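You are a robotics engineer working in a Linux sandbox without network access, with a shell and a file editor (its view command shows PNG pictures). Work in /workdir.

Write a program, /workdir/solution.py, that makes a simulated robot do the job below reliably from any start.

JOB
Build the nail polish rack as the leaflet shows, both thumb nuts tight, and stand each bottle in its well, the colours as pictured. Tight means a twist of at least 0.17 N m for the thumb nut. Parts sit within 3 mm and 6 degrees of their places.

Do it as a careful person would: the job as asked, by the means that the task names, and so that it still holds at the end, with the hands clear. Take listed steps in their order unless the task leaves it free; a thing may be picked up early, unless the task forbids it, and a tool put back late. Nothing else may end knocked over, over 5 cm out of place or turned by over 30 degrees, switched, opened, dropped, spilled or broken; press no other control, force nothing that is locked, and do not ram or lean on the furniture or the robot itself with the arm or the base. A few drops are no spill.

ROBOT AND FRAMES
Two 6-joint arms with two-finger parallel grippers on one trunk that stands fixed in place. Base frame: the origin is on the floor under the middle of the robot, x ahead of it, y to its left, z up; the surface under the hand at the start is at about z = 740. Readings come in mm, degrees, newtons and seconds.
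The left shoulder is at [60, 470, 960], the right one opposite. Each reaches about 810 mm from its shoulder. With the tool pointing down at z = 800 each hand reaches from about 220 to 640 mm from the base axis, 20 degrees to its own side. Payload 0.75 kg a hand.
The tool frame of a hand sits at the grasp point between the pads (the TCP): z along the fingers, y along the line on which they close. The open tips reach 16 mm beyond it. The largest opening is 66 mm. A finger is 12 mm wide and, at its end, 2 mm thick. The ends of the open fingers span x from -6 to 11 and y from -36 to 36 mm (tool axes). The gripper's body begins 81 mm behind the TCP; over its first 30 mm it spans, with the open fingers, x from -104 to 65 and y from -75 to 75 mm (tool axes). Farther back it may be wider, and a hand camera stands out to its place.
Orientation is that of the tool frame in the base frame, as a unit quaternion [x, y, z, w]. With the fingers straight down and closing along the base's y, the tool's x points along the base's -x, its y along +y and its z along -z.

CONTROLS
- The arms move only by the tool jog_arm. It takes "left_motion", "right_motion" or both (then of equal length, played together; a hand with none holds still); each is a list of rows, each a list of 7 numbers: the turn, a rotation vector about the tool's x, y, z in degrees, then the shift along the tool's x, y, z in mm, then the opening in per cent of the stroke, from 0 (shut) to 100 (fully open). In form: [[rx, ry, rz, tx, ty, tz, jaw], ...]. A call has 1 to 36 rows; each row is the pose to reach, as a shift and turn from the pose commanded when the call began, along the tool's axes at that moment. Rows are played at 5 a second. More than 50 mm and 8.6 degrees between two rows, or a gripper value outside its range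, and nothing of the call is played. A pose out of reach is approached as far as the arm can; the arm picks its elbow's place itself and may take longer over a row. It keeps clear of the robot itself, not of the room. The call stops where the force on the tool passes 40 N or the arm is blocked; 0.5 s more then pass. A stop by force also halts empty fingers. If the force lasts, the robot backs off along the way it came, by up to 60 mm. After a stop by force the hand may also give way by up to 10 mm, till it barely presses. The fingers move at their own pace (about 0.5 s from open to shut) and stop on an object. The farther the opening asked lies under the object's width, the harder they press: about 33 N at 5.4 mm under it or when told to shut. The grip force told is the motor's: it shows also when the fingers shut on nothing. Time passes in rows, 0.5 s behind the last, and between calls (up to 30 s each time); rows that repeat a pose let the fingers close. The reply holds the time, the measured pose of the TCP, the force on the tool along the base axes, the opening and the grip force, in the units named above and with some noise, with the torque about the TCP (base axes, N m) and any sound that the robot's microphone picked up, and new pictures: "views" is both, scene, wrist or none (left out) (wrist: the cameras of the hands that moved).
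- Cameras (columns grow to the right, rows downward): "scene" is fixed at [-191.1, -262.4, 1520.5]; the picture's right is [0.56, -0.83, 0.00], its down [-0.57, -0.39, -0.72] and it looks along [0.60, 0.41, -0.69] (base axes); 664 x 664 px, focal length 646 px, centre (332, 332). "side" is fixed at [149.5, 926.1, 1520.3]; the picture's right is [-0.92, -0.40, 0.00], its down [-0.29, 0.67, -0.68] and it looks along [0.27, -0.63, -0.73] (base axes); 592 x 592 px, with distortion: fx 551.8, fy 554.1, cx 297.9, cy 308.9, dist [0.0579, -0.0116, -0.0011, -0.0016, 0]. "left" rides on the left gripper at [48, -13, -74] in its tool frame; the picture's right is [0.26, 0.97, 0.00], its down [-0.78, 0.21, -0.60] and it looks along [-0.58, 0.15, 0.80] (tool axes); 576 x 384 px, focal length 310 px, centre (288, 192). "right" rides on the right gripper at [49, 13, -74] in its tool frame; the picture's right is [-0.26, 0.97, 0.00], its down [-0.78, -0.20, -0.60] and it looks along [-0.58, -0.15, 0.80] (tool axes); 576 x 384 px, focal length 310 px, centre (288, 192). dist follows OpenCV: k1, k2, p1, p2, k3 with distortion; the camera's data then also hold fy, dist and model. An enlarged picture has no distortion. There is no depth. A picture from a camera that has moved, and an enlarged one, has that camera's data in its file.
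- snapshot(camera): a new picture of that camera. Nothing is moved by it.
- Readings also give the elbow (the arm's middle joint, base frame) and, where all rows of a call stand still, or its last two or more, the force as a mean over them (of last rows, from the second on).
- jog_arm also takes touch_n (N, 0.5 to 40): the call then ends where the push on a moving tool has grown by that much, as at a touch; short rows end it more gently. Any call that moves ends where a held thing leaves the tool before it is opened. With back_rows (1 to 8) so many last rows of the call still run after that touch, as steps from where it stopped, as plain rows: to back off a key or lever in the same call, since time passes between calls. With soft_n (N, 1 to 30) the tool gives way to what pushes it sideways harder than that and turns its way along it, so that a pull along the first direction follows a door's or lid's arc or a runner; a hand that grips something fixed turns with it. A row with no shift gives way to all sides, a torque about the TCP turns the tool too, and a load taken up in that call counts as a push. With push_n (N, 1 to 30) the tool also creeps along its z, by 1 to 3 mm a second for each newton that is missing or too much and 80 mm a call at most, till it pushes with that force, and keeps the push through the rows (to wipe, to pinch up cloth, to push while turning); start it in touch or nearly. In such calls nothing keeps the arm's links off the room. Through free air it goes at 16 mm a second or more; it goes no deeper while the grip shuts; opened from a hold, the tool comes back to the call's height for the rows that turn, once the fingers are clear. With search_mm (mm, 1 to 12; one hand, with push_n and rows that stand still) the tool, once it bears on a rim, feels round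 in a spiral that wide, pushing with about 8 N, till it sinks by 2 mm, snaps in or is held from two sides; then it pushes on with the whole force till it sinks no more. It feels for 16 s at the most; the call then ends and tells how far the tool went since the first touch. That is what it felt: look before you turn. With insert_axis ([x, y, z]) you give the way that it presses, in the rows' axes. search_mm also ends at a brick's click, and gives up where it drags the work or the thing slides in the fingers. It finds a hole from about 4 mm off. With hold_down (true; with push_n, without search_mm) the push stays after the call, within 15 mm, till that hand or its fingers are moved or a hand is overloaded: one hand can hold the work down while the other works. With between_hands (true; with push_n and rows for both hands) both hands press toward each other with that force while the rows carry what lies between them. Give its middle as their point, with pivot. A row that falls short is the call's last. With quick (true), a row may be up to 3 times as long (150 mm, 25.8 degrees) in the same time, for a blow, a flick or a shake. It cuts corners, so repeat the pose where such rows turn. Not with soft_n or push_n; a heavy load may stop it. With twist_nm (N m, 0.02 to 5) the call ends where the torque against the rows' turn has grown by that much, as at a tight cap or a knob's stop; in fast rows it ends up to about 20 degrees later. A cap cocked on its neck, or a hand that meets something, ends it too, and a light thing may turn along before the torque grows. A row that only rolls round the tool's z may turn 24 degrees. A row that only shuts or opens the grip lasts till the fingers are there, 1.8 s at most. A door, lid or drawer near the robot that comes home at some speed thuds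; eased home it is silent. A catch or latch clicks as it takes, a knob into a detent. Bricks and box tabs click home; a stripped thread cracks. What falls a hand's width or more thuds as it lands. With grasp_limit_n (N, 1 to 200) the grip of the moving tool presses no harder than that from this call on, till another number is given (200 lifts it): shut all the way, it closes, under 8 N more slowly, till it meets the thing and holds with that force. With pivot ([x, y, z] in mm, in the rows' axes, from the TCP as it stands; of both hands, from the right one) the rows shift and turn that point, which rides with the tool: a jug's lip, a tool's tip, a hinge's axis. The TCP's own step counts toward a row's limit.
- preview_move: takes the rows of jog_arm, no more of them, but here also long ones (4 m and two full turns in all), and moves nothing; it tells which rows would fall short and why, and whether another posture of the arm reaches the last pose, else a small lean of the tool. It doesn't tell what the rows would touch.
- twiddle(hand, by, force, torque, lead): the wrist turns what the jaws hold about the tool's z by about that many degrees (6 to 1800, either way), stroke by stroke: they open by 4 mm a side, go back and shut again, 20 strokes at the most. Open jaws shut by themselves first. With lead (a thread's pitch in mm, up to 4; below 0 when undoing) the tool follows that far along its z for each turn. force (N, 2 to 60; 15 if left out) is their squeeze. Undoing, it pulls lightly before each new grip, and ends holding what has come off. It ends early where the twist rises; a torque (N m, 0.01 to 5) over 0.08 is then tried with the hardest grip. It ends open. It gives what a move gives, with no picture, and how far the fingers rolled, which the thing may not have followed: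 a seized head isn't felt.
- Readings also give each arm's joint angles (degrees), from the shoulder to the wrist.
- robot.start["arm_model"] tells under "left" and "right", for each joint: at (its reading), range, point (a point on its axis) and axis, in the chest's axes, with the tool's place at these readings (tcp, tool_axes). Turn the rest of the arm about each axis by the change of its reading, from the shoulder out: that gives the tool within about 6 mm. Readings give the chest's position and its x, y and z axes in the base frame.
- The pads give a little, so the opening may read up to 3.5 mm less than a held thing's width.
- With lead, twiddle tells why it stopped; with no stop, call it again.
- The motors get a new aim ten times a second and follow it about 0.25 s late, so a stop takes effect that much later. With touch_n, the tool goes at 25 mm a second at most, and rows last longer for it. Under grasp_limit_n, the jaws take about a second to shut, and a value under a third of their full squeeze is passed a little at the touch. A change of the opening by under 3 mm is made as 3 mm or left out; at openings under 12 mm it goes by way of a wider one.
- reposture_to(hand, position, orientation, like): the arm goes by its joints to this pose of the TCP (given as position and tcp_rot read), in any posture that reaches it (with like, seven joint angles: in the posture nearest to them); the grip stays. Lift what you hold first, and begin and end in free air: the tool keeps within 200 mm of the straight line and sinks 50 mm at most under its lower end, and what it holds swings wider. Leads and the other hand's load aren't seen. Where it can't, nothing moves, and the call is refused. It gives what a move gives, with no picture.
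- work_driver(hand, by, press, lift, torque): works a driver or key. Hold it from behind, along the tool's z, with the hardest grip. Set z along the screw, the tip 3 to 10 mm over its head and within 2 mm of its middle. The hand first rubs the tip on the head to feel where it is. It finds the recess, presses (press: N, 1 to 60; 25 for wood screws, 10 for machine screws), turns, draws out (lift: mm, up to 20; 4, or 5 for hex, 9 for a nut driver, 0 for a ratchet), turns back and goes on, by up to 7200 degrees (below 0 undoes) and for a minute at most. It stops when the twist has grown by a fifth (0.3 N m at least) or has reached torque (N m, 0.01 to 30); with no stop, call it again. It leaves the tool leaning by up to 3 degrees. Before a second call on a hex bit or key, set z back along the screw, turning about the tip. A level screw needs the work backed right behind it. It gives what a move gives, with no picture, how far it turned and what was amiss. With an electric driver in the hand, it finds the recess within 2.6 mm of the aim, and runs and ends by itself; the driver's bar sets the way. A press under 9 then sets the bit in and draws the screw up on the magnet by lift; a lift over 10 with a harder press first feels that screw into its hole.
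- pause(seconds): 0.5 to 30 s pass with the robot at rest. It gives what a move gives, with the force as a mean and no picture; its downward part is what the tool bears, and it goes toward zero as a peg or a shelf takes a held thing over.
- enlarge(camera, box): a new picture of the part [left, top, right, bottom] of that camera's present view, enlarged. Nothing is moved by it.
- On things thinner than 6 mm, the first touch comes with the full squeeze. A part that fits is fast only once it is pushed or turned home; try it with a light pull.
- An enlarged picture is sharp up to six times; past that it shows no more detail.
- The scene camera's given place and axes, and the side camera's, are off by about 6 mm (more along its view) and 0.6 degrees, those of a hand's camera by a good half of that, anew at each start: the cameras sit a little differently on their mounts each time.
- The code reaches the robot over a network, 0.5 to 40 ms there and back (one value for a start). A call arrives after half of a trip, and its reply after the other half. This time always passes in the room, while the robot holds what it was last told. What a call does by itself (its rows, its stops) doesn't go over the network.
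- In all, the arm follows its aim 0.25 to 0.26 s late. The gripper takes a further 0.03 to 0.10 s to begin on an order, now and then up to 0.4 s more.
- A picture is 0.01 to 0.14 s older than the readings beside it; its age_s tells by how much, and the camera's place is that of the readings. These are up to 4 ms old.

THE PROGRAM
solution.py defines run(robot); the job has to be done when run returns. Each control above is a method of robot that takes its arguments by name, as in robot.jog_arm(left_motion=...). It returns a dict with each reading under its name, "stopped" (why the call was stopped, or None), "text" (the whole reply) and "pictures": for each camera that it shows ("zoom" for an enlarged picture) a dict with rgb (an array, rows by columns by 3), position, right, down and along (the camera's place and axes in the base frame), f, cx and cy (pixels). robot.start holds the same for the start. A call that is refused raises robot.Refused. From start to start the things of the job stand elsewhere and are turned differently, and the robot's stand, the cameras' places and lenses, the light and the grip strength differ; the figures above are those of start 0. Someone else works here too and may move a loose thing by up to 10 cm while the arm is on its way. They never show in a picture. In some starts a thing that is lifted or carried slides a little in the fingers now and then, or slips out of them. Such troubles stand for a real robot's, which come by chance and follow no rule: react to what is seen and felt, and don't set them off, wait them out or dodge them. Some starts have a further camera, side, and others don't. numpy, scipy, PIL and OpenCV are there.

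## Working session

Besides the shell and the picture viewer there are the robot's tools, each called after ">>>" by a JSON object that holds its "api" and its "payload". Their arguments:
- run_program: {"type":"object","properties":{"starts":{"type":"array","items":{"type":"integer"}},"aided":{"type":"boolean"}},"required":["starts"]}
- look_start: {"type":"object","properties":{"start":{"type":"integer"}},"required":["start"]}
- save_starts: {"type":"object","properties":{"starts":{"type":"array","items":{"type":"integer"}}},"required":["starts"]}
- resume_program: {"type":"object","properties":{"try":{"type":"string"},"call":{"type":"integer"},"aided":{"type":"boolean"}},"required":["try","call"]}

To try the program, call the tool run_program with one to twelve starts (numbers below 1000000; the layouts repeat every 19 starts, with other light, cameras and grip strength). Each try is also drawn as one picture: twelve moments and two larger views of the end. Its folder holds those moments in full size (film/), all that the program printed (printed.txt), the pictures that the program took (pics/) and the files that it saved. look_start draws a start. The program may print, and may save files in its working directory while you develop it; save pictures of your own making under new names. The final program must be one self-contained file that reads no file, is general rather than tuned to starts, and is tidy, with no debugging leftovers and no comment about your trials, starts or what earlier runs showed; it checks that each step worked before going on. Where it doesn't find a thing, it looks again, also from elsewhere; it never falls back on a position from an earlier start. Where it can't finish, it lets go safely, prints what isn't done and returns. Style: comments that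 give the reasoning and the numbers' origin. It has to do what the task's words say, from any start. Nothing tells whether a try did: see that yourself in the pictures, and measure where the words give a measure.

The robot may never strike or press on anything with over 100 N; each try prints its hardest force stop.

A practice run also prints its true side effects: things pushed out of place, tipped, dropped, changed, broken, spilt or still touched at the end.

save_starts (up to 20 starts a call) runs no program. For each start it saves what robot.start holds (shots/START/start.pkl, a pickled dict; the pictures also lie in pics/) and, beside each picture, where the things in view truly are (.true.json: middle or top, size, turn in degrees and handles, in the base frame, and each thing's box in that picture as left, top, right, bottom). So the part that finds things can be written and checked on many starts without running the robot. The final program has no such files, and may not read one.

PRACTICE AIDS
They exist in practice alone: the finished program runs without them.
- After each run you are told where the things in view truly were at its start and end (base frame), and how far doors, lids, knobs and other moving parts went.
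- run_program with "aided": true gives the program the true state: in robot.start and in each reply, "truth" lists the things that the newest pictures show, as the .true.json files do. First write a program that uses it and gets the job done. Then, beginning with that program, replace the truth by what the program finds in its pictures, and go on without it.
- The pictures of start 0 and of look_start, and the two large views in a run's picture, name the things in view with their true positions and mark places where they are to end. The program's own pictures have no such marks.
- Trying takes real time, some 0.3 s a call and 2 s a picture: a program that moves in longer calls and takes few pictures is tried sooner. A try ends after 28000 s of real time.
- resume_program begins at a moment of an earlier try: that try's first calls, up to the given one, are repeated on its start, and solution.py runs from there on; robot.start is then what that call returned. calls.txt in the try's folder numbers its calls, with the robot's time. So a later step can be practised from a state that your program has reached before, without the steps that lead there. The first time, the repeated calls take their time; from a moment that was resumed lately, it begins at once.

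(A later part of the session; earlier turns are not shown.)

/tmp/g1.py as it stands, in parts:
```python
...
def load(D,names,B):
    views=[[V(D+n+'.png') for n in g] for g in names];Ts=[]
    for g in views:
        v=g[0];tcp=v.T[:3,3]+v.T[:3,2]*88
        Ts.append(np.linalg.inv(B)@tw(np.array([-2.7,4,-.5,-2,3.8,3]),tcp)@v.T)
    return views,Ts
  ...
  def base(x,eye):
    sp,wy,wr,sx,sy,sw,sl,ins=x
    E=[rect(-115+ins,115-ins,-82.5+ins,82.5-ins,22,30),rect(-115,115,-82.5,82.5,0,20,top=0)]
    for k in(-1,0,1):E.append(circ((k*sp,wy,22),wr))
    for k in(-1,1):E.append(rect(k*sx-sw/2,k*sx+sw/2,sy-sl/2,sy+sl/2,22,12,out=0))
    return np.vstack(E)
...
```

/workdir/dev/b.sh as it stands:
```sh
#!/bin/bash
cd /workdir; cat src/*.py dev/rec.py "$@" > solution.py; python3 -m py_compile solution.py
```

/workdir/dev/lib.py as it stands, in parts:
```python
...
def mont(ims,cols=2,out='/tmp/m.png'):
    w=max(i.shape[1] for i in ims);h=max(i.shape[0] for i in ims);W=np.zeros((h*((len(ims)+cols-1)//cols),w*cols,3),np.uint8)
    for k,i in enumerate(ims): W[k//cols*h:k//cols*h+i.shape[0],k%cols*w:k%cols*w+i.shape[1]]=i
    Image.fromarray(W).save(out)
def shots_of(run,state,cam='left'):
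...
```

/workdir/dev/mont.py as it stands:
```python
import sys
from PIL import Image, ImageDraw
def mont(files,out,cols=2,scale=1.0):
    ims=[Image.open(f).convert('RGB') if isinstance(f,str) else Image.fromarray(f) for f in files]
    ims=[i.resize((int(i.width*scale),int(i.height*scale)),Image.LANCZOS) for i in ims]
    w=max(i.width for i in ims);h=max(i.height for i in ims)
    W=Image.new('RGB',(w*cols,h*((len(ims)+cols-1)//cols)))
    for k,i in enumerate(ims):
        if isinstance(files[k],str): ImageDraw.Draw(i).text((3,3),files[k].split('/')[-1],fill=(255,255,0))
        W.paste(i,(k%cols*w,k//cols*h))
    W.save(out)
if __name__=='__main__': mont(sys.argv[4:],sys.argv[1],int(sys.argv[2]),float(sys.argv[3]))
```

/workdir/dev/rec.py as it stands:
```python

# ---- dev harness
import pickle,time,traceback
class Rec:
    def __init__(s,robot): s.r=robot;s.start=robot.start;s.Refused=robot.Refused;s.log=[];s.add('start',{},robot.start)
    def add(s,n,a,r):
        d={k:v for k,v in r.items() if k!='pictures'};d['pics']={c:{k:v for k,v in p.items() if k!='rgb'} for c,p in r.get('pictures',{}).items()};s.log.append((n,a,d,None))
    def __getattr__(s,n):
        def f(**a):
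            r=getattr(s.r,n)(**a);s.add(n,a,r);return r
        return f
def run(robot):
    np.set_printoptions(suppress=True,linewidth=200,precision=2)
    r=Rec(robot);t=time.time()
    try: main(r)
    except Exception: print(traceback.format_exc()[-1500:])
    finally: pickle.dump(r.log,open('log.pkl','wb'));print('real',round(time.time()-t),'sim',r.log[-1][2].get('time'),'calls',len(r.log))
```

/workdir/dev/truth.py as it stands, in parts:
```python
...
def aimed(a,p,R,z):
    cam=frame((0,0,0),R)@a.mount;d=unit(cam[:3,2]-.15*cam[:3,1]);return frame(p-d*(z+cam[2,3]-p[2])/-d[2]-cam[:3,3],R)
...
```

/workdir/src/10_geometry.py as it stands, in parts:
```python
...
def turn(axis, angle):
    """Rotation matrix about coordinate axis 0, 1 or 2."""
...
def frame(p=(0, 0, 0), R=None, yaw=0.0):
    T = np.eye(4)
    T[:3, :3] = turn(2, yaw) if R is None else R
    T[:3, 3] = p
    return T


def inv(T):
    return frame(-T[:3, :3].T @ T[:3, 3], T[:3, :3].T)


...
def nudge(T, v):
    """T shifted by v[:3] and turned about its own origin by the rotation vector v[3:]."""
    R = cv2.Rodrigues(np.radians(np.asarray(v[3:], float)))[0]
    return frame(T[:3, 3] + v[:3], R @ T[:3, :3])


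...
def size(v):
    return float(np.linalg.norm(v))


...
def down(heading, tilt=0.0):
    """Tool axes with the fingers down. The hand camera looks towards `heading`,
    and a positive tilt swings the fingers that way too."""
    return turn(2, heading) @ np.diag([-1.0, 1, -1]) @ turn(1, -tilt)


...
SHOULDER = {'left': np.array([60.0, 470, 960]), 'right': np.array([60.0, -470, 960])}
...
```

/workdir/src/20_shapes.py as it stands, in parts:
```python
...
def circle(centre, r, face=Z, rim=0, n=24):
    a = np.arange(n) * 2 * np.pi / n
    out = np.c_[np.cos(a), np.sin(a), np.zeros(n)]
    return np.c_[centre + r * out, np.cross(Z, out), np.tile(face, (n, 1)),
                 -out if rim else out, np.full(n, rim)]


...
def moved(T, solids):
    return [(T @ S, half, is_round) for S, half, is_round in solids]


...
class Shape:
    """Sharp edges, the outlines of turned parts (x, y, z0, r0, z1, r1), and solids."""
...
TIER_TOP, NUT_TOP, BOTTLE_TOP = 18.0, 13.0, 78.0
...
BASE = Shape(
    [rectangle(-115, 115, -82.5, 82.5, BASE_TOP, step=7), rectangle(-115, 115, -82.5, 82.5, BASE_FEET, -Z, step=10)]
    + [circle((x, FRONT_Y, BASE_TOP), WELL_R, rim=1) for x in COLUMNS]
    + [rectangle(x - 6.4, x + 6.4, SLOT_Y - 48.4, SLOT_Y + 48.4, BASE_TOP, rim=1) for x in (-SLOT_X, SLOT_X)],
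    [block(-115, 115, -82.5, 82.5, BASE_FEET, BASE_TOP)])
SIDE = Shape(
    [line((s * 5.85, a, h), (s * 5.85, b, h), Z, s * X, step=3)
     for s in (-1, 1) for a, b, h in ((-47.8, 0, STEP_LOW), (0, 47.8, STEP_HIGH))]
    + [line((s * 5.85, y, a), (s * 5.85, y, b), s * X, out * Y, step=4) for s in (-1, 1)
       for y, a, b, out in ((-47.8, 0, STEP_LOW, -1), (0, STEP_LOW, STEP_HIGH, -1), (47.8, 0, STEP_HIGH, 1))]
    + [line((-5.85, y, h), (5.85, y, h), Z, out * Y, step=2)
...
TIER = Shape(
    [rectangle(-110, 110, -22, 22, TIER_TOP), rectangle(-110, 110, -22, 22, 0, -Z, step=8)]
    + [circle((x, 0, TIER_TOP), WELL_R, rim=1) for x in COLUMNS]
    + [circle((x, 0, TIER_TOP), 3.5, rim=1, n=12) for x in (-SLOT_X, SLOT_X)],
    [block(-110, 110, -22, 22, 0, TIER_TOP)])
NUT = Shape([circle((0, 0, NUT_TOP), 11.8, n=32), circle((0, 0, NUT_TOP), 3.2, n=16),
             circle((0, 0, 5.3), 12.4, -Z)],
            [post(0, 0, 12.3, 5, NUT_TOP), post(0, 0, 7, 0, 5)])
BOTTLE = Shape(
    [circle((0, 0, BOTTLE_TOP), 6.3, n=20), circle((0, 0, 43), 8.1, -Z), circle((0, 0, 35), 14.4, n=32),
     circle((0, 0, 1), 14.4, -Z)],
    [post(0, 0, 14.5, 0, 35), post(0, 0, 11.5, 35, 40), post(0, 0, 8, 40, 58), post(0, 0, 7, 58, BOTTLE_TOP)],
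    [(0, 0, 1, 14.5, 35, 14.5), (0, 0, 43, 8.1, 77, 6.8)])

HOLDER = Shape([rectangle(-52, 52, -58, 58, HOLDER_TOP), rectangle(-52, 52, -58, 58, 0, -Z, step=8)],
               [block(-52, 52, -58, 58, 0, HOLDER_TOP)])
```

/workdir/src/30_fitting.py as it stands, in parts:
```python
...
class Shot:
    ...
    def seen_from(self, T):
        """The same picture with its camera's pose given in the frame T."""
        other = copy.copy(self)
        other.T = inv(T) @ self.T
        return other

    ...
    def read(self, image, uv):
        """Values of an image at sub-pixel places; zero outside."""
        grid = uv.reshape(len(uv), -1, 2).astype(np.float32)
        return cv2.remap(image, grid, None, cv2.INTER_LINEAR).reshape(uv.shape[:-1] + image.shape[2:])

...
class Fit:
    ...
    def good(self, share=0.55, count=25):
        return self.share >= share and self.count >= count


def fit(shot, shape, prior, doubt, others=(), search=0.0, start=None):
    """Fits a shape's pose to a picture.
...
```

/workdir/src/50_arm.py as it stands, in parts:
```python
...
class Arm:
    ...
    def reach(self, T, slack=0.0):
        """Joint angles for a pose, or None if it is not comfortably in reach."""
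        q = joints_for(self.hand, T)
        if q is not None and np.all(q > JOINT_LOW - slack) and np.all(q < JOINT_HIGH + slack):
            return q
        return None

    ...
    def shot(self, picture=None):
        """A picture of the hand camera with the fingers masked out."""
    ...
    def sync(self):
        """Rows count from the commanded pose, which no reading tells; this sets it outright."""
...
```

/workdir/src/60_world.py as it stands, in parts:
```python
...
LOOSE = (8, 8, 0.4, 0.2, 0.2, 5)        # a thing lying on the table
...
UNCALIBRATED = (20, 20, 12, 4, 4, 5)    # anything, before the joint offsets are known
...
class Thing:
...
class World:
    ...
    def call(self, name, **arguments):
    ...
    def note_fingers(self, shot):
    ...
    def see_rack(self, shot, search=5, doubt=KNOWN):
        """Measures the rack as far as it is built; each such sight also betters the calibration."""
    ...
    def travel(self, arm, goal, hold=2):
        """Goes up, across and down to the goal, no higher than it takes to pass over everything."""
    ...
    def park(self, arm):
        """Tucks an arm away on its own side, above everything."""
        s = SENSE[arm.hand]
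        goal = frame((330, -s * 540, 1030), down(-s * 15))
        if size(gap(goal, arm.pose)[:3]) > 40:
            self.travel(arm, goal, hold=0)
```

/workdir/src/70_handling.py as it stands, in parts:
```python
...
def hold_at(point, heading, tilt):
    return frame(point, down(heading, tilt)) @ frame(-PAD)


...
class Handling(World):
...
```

>>> {"api": "resume_program", "payload": {"try": "020_start0", "call": 151, "aided": true}}

```text
start 0: the program ran to its end; ended at 312 s after 0 calls; force stops 0; side effects: none; picture: runs/023_start0/film.png
truly, at the start (base frame, mm): rack base middle [346.0, 21.0, 751.0], turned 7.0 degrees; stepped rack side middle [362.0, 339.0, 804.0], turned -107.0 degrees; rack tier middle [432.0, 644.0, 749.0], turned 16.0 degrees; stepped rack side middle [342.0, 276.0, 804.0], turned -107.0 degrees; rack tier middle [461.0, 505.0, 749.0], turned -166.0 degrees; red nail polish middle [475.0, -173.0, 779.0], turned -106.0 degrees; pink nail polish middle [378.0, -121.0, 779.0], turned 0.0 degrees; white nail polish middle [237.0, 217.0, 779.0], turned 38.0 degrees; orange nail polish middle [336.0, -194.0, 779.0], turned 9.0 degrees; yellow nail polish middle [431.0, -241.0, 779.0], turned 22.0 degrees; green nail polish middle [595.0, -163.0, 779.0], turned 95.0 degrees; blue nail polish middle [458.0, -118.0, 779.0], turned 22.0 degrees; purple nail polish middle [538.0, -57.0, 779.0], turned 121.0 degrees; black nail polish middle [587.0, 47.0, 779.0], turned -43.0 degrees; thumb nut middle [398.0, 158.0, 746.0], turned 147.0 degrees; thumb nut middle [350.0, 159.0, 746.0], turned 74.0 degrees
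truly, at the end (base frame, mm): rack base middle [346.0, 21.0, 751.0], turned 7.0 degrees; stepped rack side middle [438.0, 53.0, 808.0], turned 7.0 degrees; rack tier middle [347.0, 18.0, 801.0], turned 6.0 degrees; stepped rack side middle [249.0, 31.0, 808.0], turned 7.0 degrees; rack tier middle [341.0, 65.0, 847.0], turned -174.0 degrees; red nail polish middle [475.0, -173.0, 779.0], turned -106.0 degrees; pink nail polish middle [378.0, -121.0, 779.0], turned 0.0 degrees; white nail polish middle [237.0, 217.0, 779.0], turned 38.0 degrees; orange nail polish middle [336.0, -194.0, 779.0], turned 9.0 degrees; yellow nail polish middle [431.0, -241.0, 779.0], turned 22.0 degrees; green nail polish middle [595.0, -163.0, 779.0], turned 95.0 degrees; blue nail polish middle [458.0, -118.0, 779.0], turned 22.0 degrees; purple nail polish middle [538.0, -57.0, 779.0], turned 121.0 degrees; black nail polish middle [587.0, 47.0, 779.0], turned -43.0 degrees; thumb nut middle [398.0, 158.0, 746.0], turned 147.0 degrees; thumb nut middle [350.0, 159.0, 746.0], turned 74.0 degrees
Traceback (most recent call last):
  File "solution.py", line 1010, in run
    try: main(r)
         ~~~~^^^
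  File "solution.py", line 1014, in main
    w=load_state(Handling,robot,'020_start0/s0.pkl');w.verbose=1
      ^^^^^^^^^^
NameError: name 'load_state' is not defined

real 0 sim 311.6 calls 1
```

```bash
cd /workdir; dev/b.sh dev/truth.py dev/e14.py
```

```text
(no output)
```

>>> {"api": "resume_program", "payload": {"try": "020_start0", "call": 151, "aided": true}}

```text
start 0: the program ran to its end; ended at 468 s after 115 calls; force stops 0; side effects: none; picture: runs/024_start0/film.png
truly, at the start (base frame, mm): rack base middle [346.0, 21.0, 751.0], turned 7.0 degrees; stepped rack side middle [362.0, 339.0, 804.0], turned -107.0 degrees; rack tier middle [432.0, 644.0, 749.0], turned 16.0 degrees; stepped rack side middle [342.0, 276.0, 804.0], turned -107.0 degrees; rack tier middle [461.0, 505.0, 749.0], turned -166.0 degrees; red nail polish middle [475.0, -173.0, 779.0], turned -106.0 degrees; pink nail polish middle [378.0, -121.0, 779.0], turned 0.0 degrees; white nail polish middle [237.0, 217.0, 779.0], turned 38.0 degrees; orange nail polish middle [336.0, -194.0, 779.0], turned 9.0 degrees; yellow nail polish middle [431.0, -241.0, 779.0], turned 22.0 degrees; green nail polish middle [595.0, -163.0, 779.0], turned 95.0 degrees; blue nail polish middle [458.0, -118.0, 779.0], turned 22.0 degrees; purple nail polish middle [538.0, -57.0, 779.0], turned 121.0 degrees; black nail polish middle [587.0, 47.0, 779.0], turned -43.0 degrees; thumb nut middle [398.0, 158.0, 746.0], turned 147.0 degrees; thumb nut middle [350.0, 159.0, 746.0], turned 74.0 degrees
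truly, at the end (base frame, mm): rack base middle [346.0, 21.0, 751.0], turned 7.0 degrees; stepped rack side middle [438.0, 53.0, 808.0], turned 6.0 degrees; rack tier middle [347.0, 19.0, 801.0], turned 6.0 degrees; stepped rack side middle [249.0, 31.0, 808.0], turned 6.0 degrees; rack tier middle [341.0, 65.0, 847.0], turned -173.0 degrees; red nail polish middle [475.0, -173.0, 779.0], turned -106.0 degrees; pink nail polish middle [352.0, -35.0, 791.0], turned 6.0 degrees; white nail polish middle [237.0, 217.0, 779.0], turned 38.0 degrees; orange nail polish middle [297.0, 14.0, 839.0], turned 157.0 degrees; yellow nail polish middle [431.0, -241.0, 779.0], turned 22.0 degrees; green nail polish middle [595.0, -163.0, 779.0], turned 95.0 degrees; blue nail polish middle [291.0, 59.0, 885.0], turned 52.0 degrees; purple nail polish middle [341.0, 65.0, 885.0], turned 157.0 degrees; black nail polish middle [587.0, 47.0, 779.0], turned -43.0 degrees; thumb nut middle [398.0, 158.0, 746.0], turned 147.0 degrees; thumb nut middle [350.0, 159.0, 746.0], turned 74.0 degrees
.2  -0.22]
   fit 5 0.95 497 [ 0.45  0.41 -0.07 -0.03 -0.01 -0.06]
   fit 6 0.92 552 [ 0.05  0.02  0.12 -0.05  0.06 -0.03]
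[-0.39 -0.41  0.2   0.92 -0.66  1.76] [348.46  20.88]
STATE s 166
blue tilt 10
opening 14.2 [ 0.39  0.79  0.29 -0.19  0.17  0.02]
   TRUE blue nail polish [290.0, 58.0, 923.0] 52.0 1 [884.0, 962.0]
hover [ 0.5   0.14  1.83  0.07 -0.18  0.03] [2.4, 5.7, 0.3] 14.2 358
land [-0.06 -0.73 -5.08 -0.52  0.08  0.09] [-0.6, -0.5, -0.1] 14.2 360
   TRUE blue nail polish [291.0, 58.0, 890.0] 52.0 0 [851.0, 929.0]
home [  0.87   1.06 -10.27   0.37  -0.38   0.09] [3.2, 4.5, 6.1] 14.2 362
   TRUE blue nail polish [291.0, 59.0, 885.0] 52.0 0 [846.0, 924.0]
purple tilt 20
opening 14.4 [ 0.21 -2.04 -0.51 -0.07  0.19 -0.44]
   fit 13 0.69 64 [-0.56 -0.51 -2.22  0.56 -0.2  -0.2 ]
   fit 14 0.78 113 [ 0.    0.24 -0.19 -0.02  0.07  0.08]
   TRUE purple nail polish [343.0, 63.0, 924.0] 157.0 1 [884.0, 963.0]
hover [ 0.09  0.11  1.75  0.19  0.1  -0.05] [1.6, 4.2, 0.3] 14.4 394
land [-0.4  -0.23 -5.65 -0.19  0.22 -0.02] [0.5, 1.7, 2.1] 14.4 395
   TRUE purple nail polish [341.0, 64.0, 888.0] 157.0 0 [849.0, 927.0]
home [ 1.66  1.91 -8.75  0.56 -0.35 -0.35] [1.4, 0.6, 9.4] 14.4 397
   fit 15 0.69 64 [ 0.46  0.12 -0.74 -0.06  0.13  0.02]
   TRUE purple nail polish [341.0, 65.0, 885.0] 157.0 0 [846.0, 924.0]
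orange tilt 30
opening 14.6 [ 0.82  0.01  1.41 -0.01  0.25  0.03]
   fit 18 0.72 67 [ 0.11  1.02 -1.62 -0.9   0.23  0.53]
   TRUE orange nail polish [296.0, 11.0, 878.0] 157.0 1 [839.0, 918.0]
hover [ 0.57  1.2   4.26  0.29 -0.19 -0.11] [0.5, 1.1, -1.0] 14.6 430
land [-0.88 -1.11 -6.27 -0.64  0.4  -0.02] [-0.4, -1.1, 1.6] 14.6 432
   TRUE orange nail polish [296.0, 11.0, 842.0] 157.0 0 [803.0, 881.0]
home [ 2.3   3.41 -9.    0.67 -0.53 -0.05] [-0.8, -2.0, 11.7] 14.6 434
   fit 20 0.58 54 [ 0.78 -0.45 -0.54  0.26  1.78 -0.16]
   TRUE orange nail polish [297.0, 14.0, 839.0] 157.0 0 [800.0, 878.0]
pink tilt 0
opening 14.2 [ 0.32 -0.44 -0.18 -0.11  0.14 -0.13]
   TRUE pink nail polish [351.0, -35.0, 824.0] 6.0 0 [785.0, 864.0]
hover [ 0.47  1.32  2.84 -0.12 -0.15 -0.14] [0.4, -0.3, -1.0] 14.2 460
land [-0.62 -0.81 -4.14 -0.7   0.24 -0.03] [-1.5, -2.6, 1.5] 14.2 462
   TRUE pink nail polish [351.0, -36.0, 796.0] 6.0 0 [757.0, 835.0]
home [ 1.14  1.23 -9.7   0.48 -0.08 -0.04] [1.4, 1.9, 15.1] 14.2 464
   fit 25 0.78 60 [ 1.33 -0.01 -1.7   0.15  0.35 -0.  ]
   TRUE pink nail polish [352.0, -35.0, 791.0] 6.0 0 [752.0, 830.0]
STATE s2 266
real 252 sim None calls 116
```

```bash
cd /workdir/runs/024_start0; python3 ../../dev/mont.py /tmp/m.png 3 0.75 d007.jpg d008.jpg d010.jpg d012.jpg d013.jpg d014.jpg d018.jpg d019.jpg d021.jpg
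```

```text
(no output)
```

View /tmp/m.png

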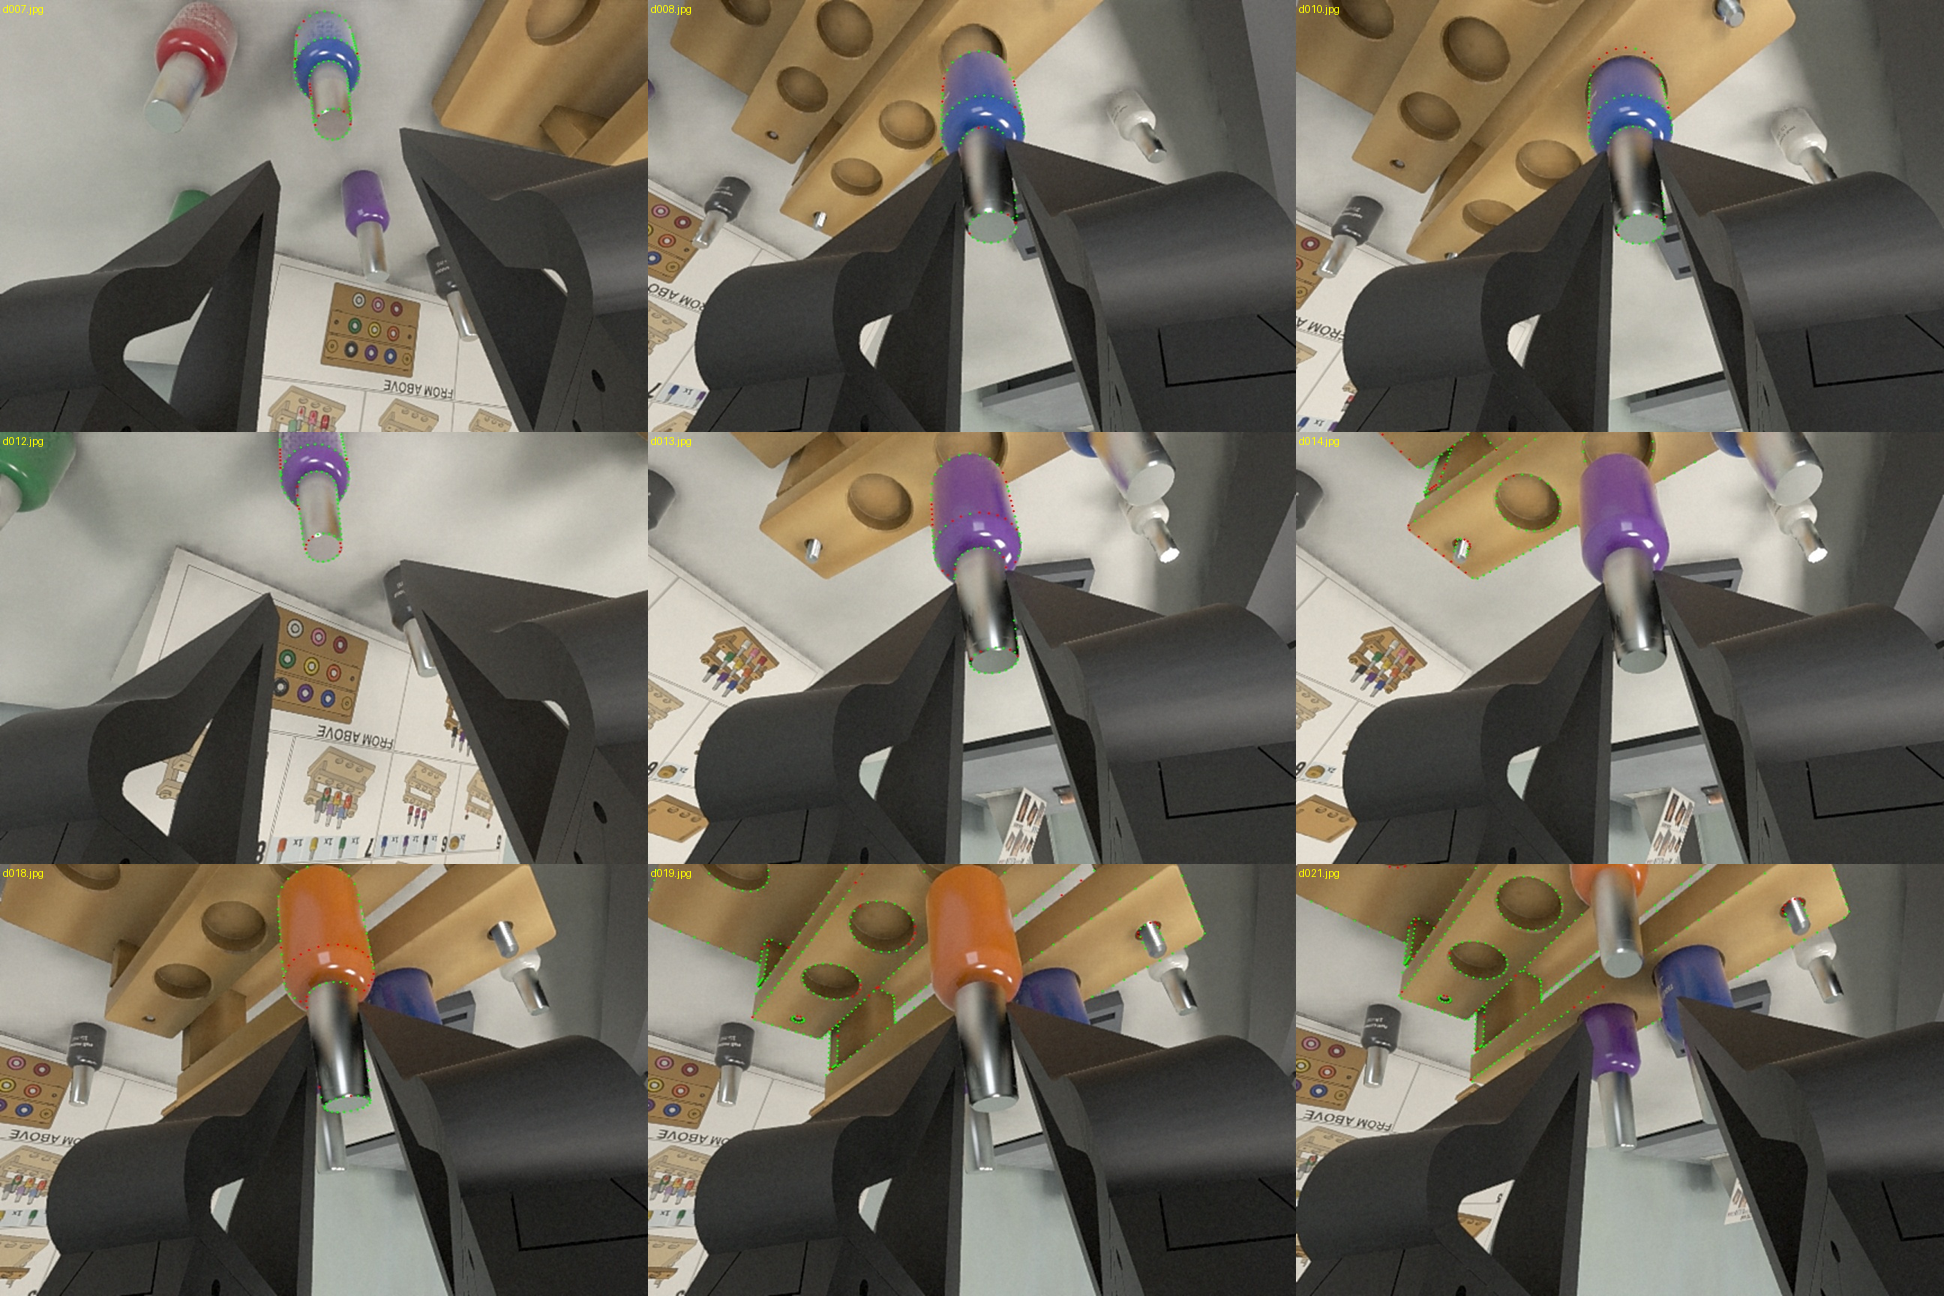

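```bash
cd /workdir; cat > /tmp/a.py <<'EOF'
exec(open('dev/lib.py').read())
sh,th=shots_of('024_start0','024_start0/s2.pkl','right')
print(len(sh))
ims=[]
for k in (6,7,11,15,19):
    s=sh[k];im=s.rgb[0:240,200:380];ims.append(cv2.resize(im,None,fx=3.5,fy=3.5,interpolation=cv2.INTER_CUBIC))
mont(ims[1:],4)
EOF
python3 /tmp/a.py
```

```text
22
```

View /tmp/m.png

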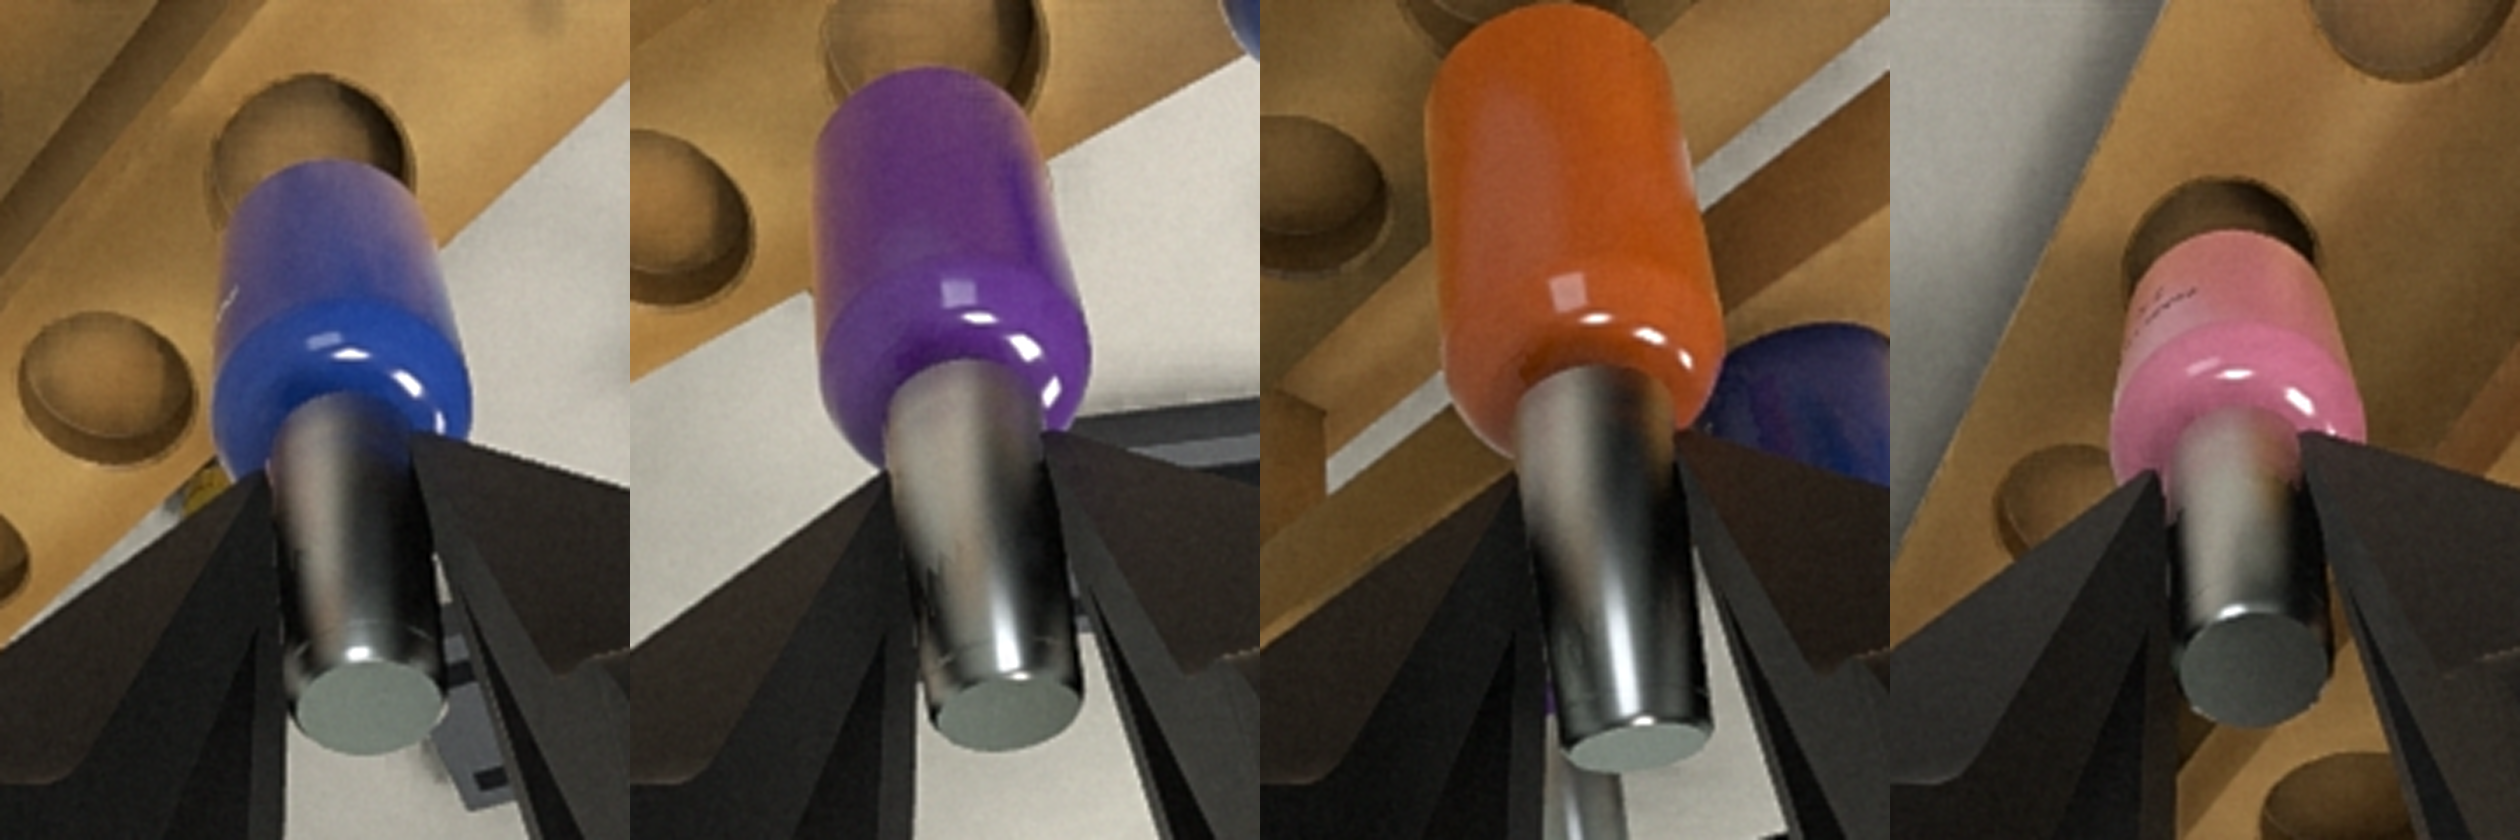

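```bash
cd /workdir; cat > /tmp/a.py <<'EOF'
exec(open('dev/lib.py').read())
sh,th=shots_of('024_start0','024_start0/s2.pkl','right')
n,arms,th0,rest=pickle.load(open('/workdir/runs/024_start0/s.pkl','rb'))
def B(p):
    top,rt,zc,rc,zs,rs,zf,rf,r,rc1=p
    return Shape([circle((0,0,top),rt,n=20),circle((0,0,zc),rc,-Z),circle((0,0,zs),rs,n=32),circle((0,0,zf),rf,-Z)],BOTTLE.solids,[(0,0,2,r,35,r),(0,0,zc,rc,77,rc1)])
p0=np.array([78,6.3,43,8.1,35,14.4,1,14.4,14.5,6.8])
obs=[]
bs=[t for t in th0 if 'bottle' in t['name']]
gone={'blue':7,'purple':11,'orange':15,'pink':19}
for k,s in enumerate(sh):
    for b in bs:
        if k>=gone.get(b['name'].split()[0],99): continue
        if size(b['T'][:3,3]-s.eye)>330: continue
        oth=[x for t in th0 if t is not b for x in moved(t['T'],[BASE,SIDE,TIER,NUT,BOTTLE,HOLDER][t['shape']].solids)]
        f=fit(s,BOTTLE,b['T'],LOOSE,oth,8)
        if f.good(.6,50): obs.append([s,f.T,oth,LOOSE,b['name']])
for k,tilt in ((7,10),(11,20),(15,30),(19,0)):
    s=sh[k];v=s.seen_from(s.tool);f=fit(v,BOTTLE,inv(hold_at((0,0,62),0,tilt)),(3,1,2,.8,3,.8),(),4);obs.append([v,f.T,(),(3,1,2,.8,3,.8),'hand'])
print(len(obs))
def score(p):
    S=B(p);return np.mean([fit(s,S,T,d,o).share for s,T,o,d,_ in obs])
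p=p0.copy();best=score(p);print(best)
for it in range(2):
  for i,st in enumerate([.4,.2,.7,.2,1,.3,.8,.3,.25,.2]):
    for sg in(1,-1):
        while 1:
            q=p.copy();q[i]+=sg*st/(1+it);c=score(q)
            if c>best+.001: p,best=q,c
            else: break
  print(p,best)
S=B(p);print([(o[4][:4],round(fit(o[0],S,o[1],o[3],o[2]).share,2)) for o in obs])
EOF
time python3 /tmp/a.py
```

```text
16
0.8337675706815808
[77.6  6.3 43.   8.3 35.  14.4  1.  14.4 14.5  6.8] 0.8450025825268039
[77.6  6.3 43.   8.3 35.  14.4  0.6 14.4 14.5  6.8] 0.8471638878370016
[('pink', np.float64(0.88)), ('pink', np.float64(0.87)), ('pink', np.float64(0.93)), ('red ', np.float64(0.93)), ('blue', np.float64(0.91)), ('purp', np.float64(0.77)), ('blac', np.float64(0.88)), ('purp', np.float64(0.88)), ('oran', np.float64(0.86)), ('yell', np.float64(0.71)), ('pink', np.float64(0.91)), ('yell', np.float64(0.84)), ('hand', np.float64(0.83)), ('hand', np.float64(0.77)), ('hand', np.float64(0.72)), ('hand', np.float64(0.87))]
real	0m18.109s
user	0m18.020s
sys	0m0.280s
```

```bash
cd /workdir; python3 - <<'EOF'
import re
p='src/20_shapes.py';s=open(p).read()
s=s.replace("[circle((0, 0, BOTTLE_TOP), 6.3, n=20), circle((0, 0, 43), 8.1, -Z), circle((0, 0, 35), 14.4, n=32),\n     circle((0, 0, 1), 14.4, -Z)],","[circle((0, 0, BOTTLE_TOP - 0.3), 6.3, n=20), circle((0, 0, 43), 8.3, -Z), circle((0, 0, 35), 14.4, n=32),\n     circle((0, 0, 0.7), 14.4, -Z)],").replace("(0, 0, 43, 8.1, 77, 6.8)","(0, 0, 43, 8.3, 77, 6.8)")
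open(p,'w').write(s)
EOF
cat > dev/e15.py <<'EOF'
SURVEY={'left':((330,-55),(470,-50),(470,-22),(470,8),(330,22),(330,-18)),'right':((330,55),(470,48),(470,20),(330,18))}
def main(robot):
    w=Handling(robot);data=[]
    tr=[t for t in robot.start['truth'] if t['name']=='rack base']
    for a in w.arms: a.sync()
    def take(a,tag):
        p=w.call('snapshot',camera=a.hand);s=a.shot(p['pictures'][a.hand]);tr.extend(t for t in p['truth'] if t['name']=='rack base')
        data.append(dict(hand=a.hand,tag=tag,joints=s.joints,opening=s.opening,pic=p['pictures'][a.hand],truth=p['truth']));w.note_fingers(s);return s
    for a in w.arms[::-1]:
        for r,az in SURVEY[a.hand]:
            p=SHOULDER[a.hand]+turn(2,az)@(r,0,70)
            T=next(T for T in(frame(p,down(az,t)) for t in(-25,-20,-15,-10,-5,0)) if a.reach(T) is not None)
            w.travel(a,T,hold=3);take(a,'survey')
        if a is w.right: w.park(a)
    t=tr[0];w.base=Thing('base',BASE,frame((*t['centre'][:2],740),yaw=t['yaw']));w.things=[w.base]
    for a in w.arms:
        n=0
        for swing,tilts,z in((0,(-10,0,10,20),1000),(50,(0,10,20,30),950),(-50,(0,10,20,30),950),(0,(25,35),930),(10,(-10,0,10,20),915)):
            p=w.base.T[:3,3];az=math.degrees(math.atan2(*(p-SHOULDER[a.hand])[1::-1]))
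            T=next((T for T in(aimed(a,p,down(az+swing,t),z) for t in tilts) if a.reach(T) is not None),None)
            if T is None: print('skip');continue
            w.travel(a,T,hold=3);s=take(a,'cal')
            if n<2: w.base.T=max((fit(s,BASE,w.base.T,UNCALIBRATED,(),40,nudge(w.base.T,[0,0,0,0,0,d])) for d in(-5,0,5)),key=lambda f:f.count).T
            n+=w.see_rack(s,8,UNCALIBRATED)
        print(a.hand,n,a.offsets)
        if a is w.left: w.park(a)
    pickle.dump(dict(data=data,arms={a.hand:(a.offsets,a.mount,a.given_mount) for a in w.arms},base=w.base.T),open('survey.pkl','wb'))
Handling.debug=lambda *a:None
EOF
dev/b.sh dev/truth.py dev/e15.py
```

```text
(no output)
```

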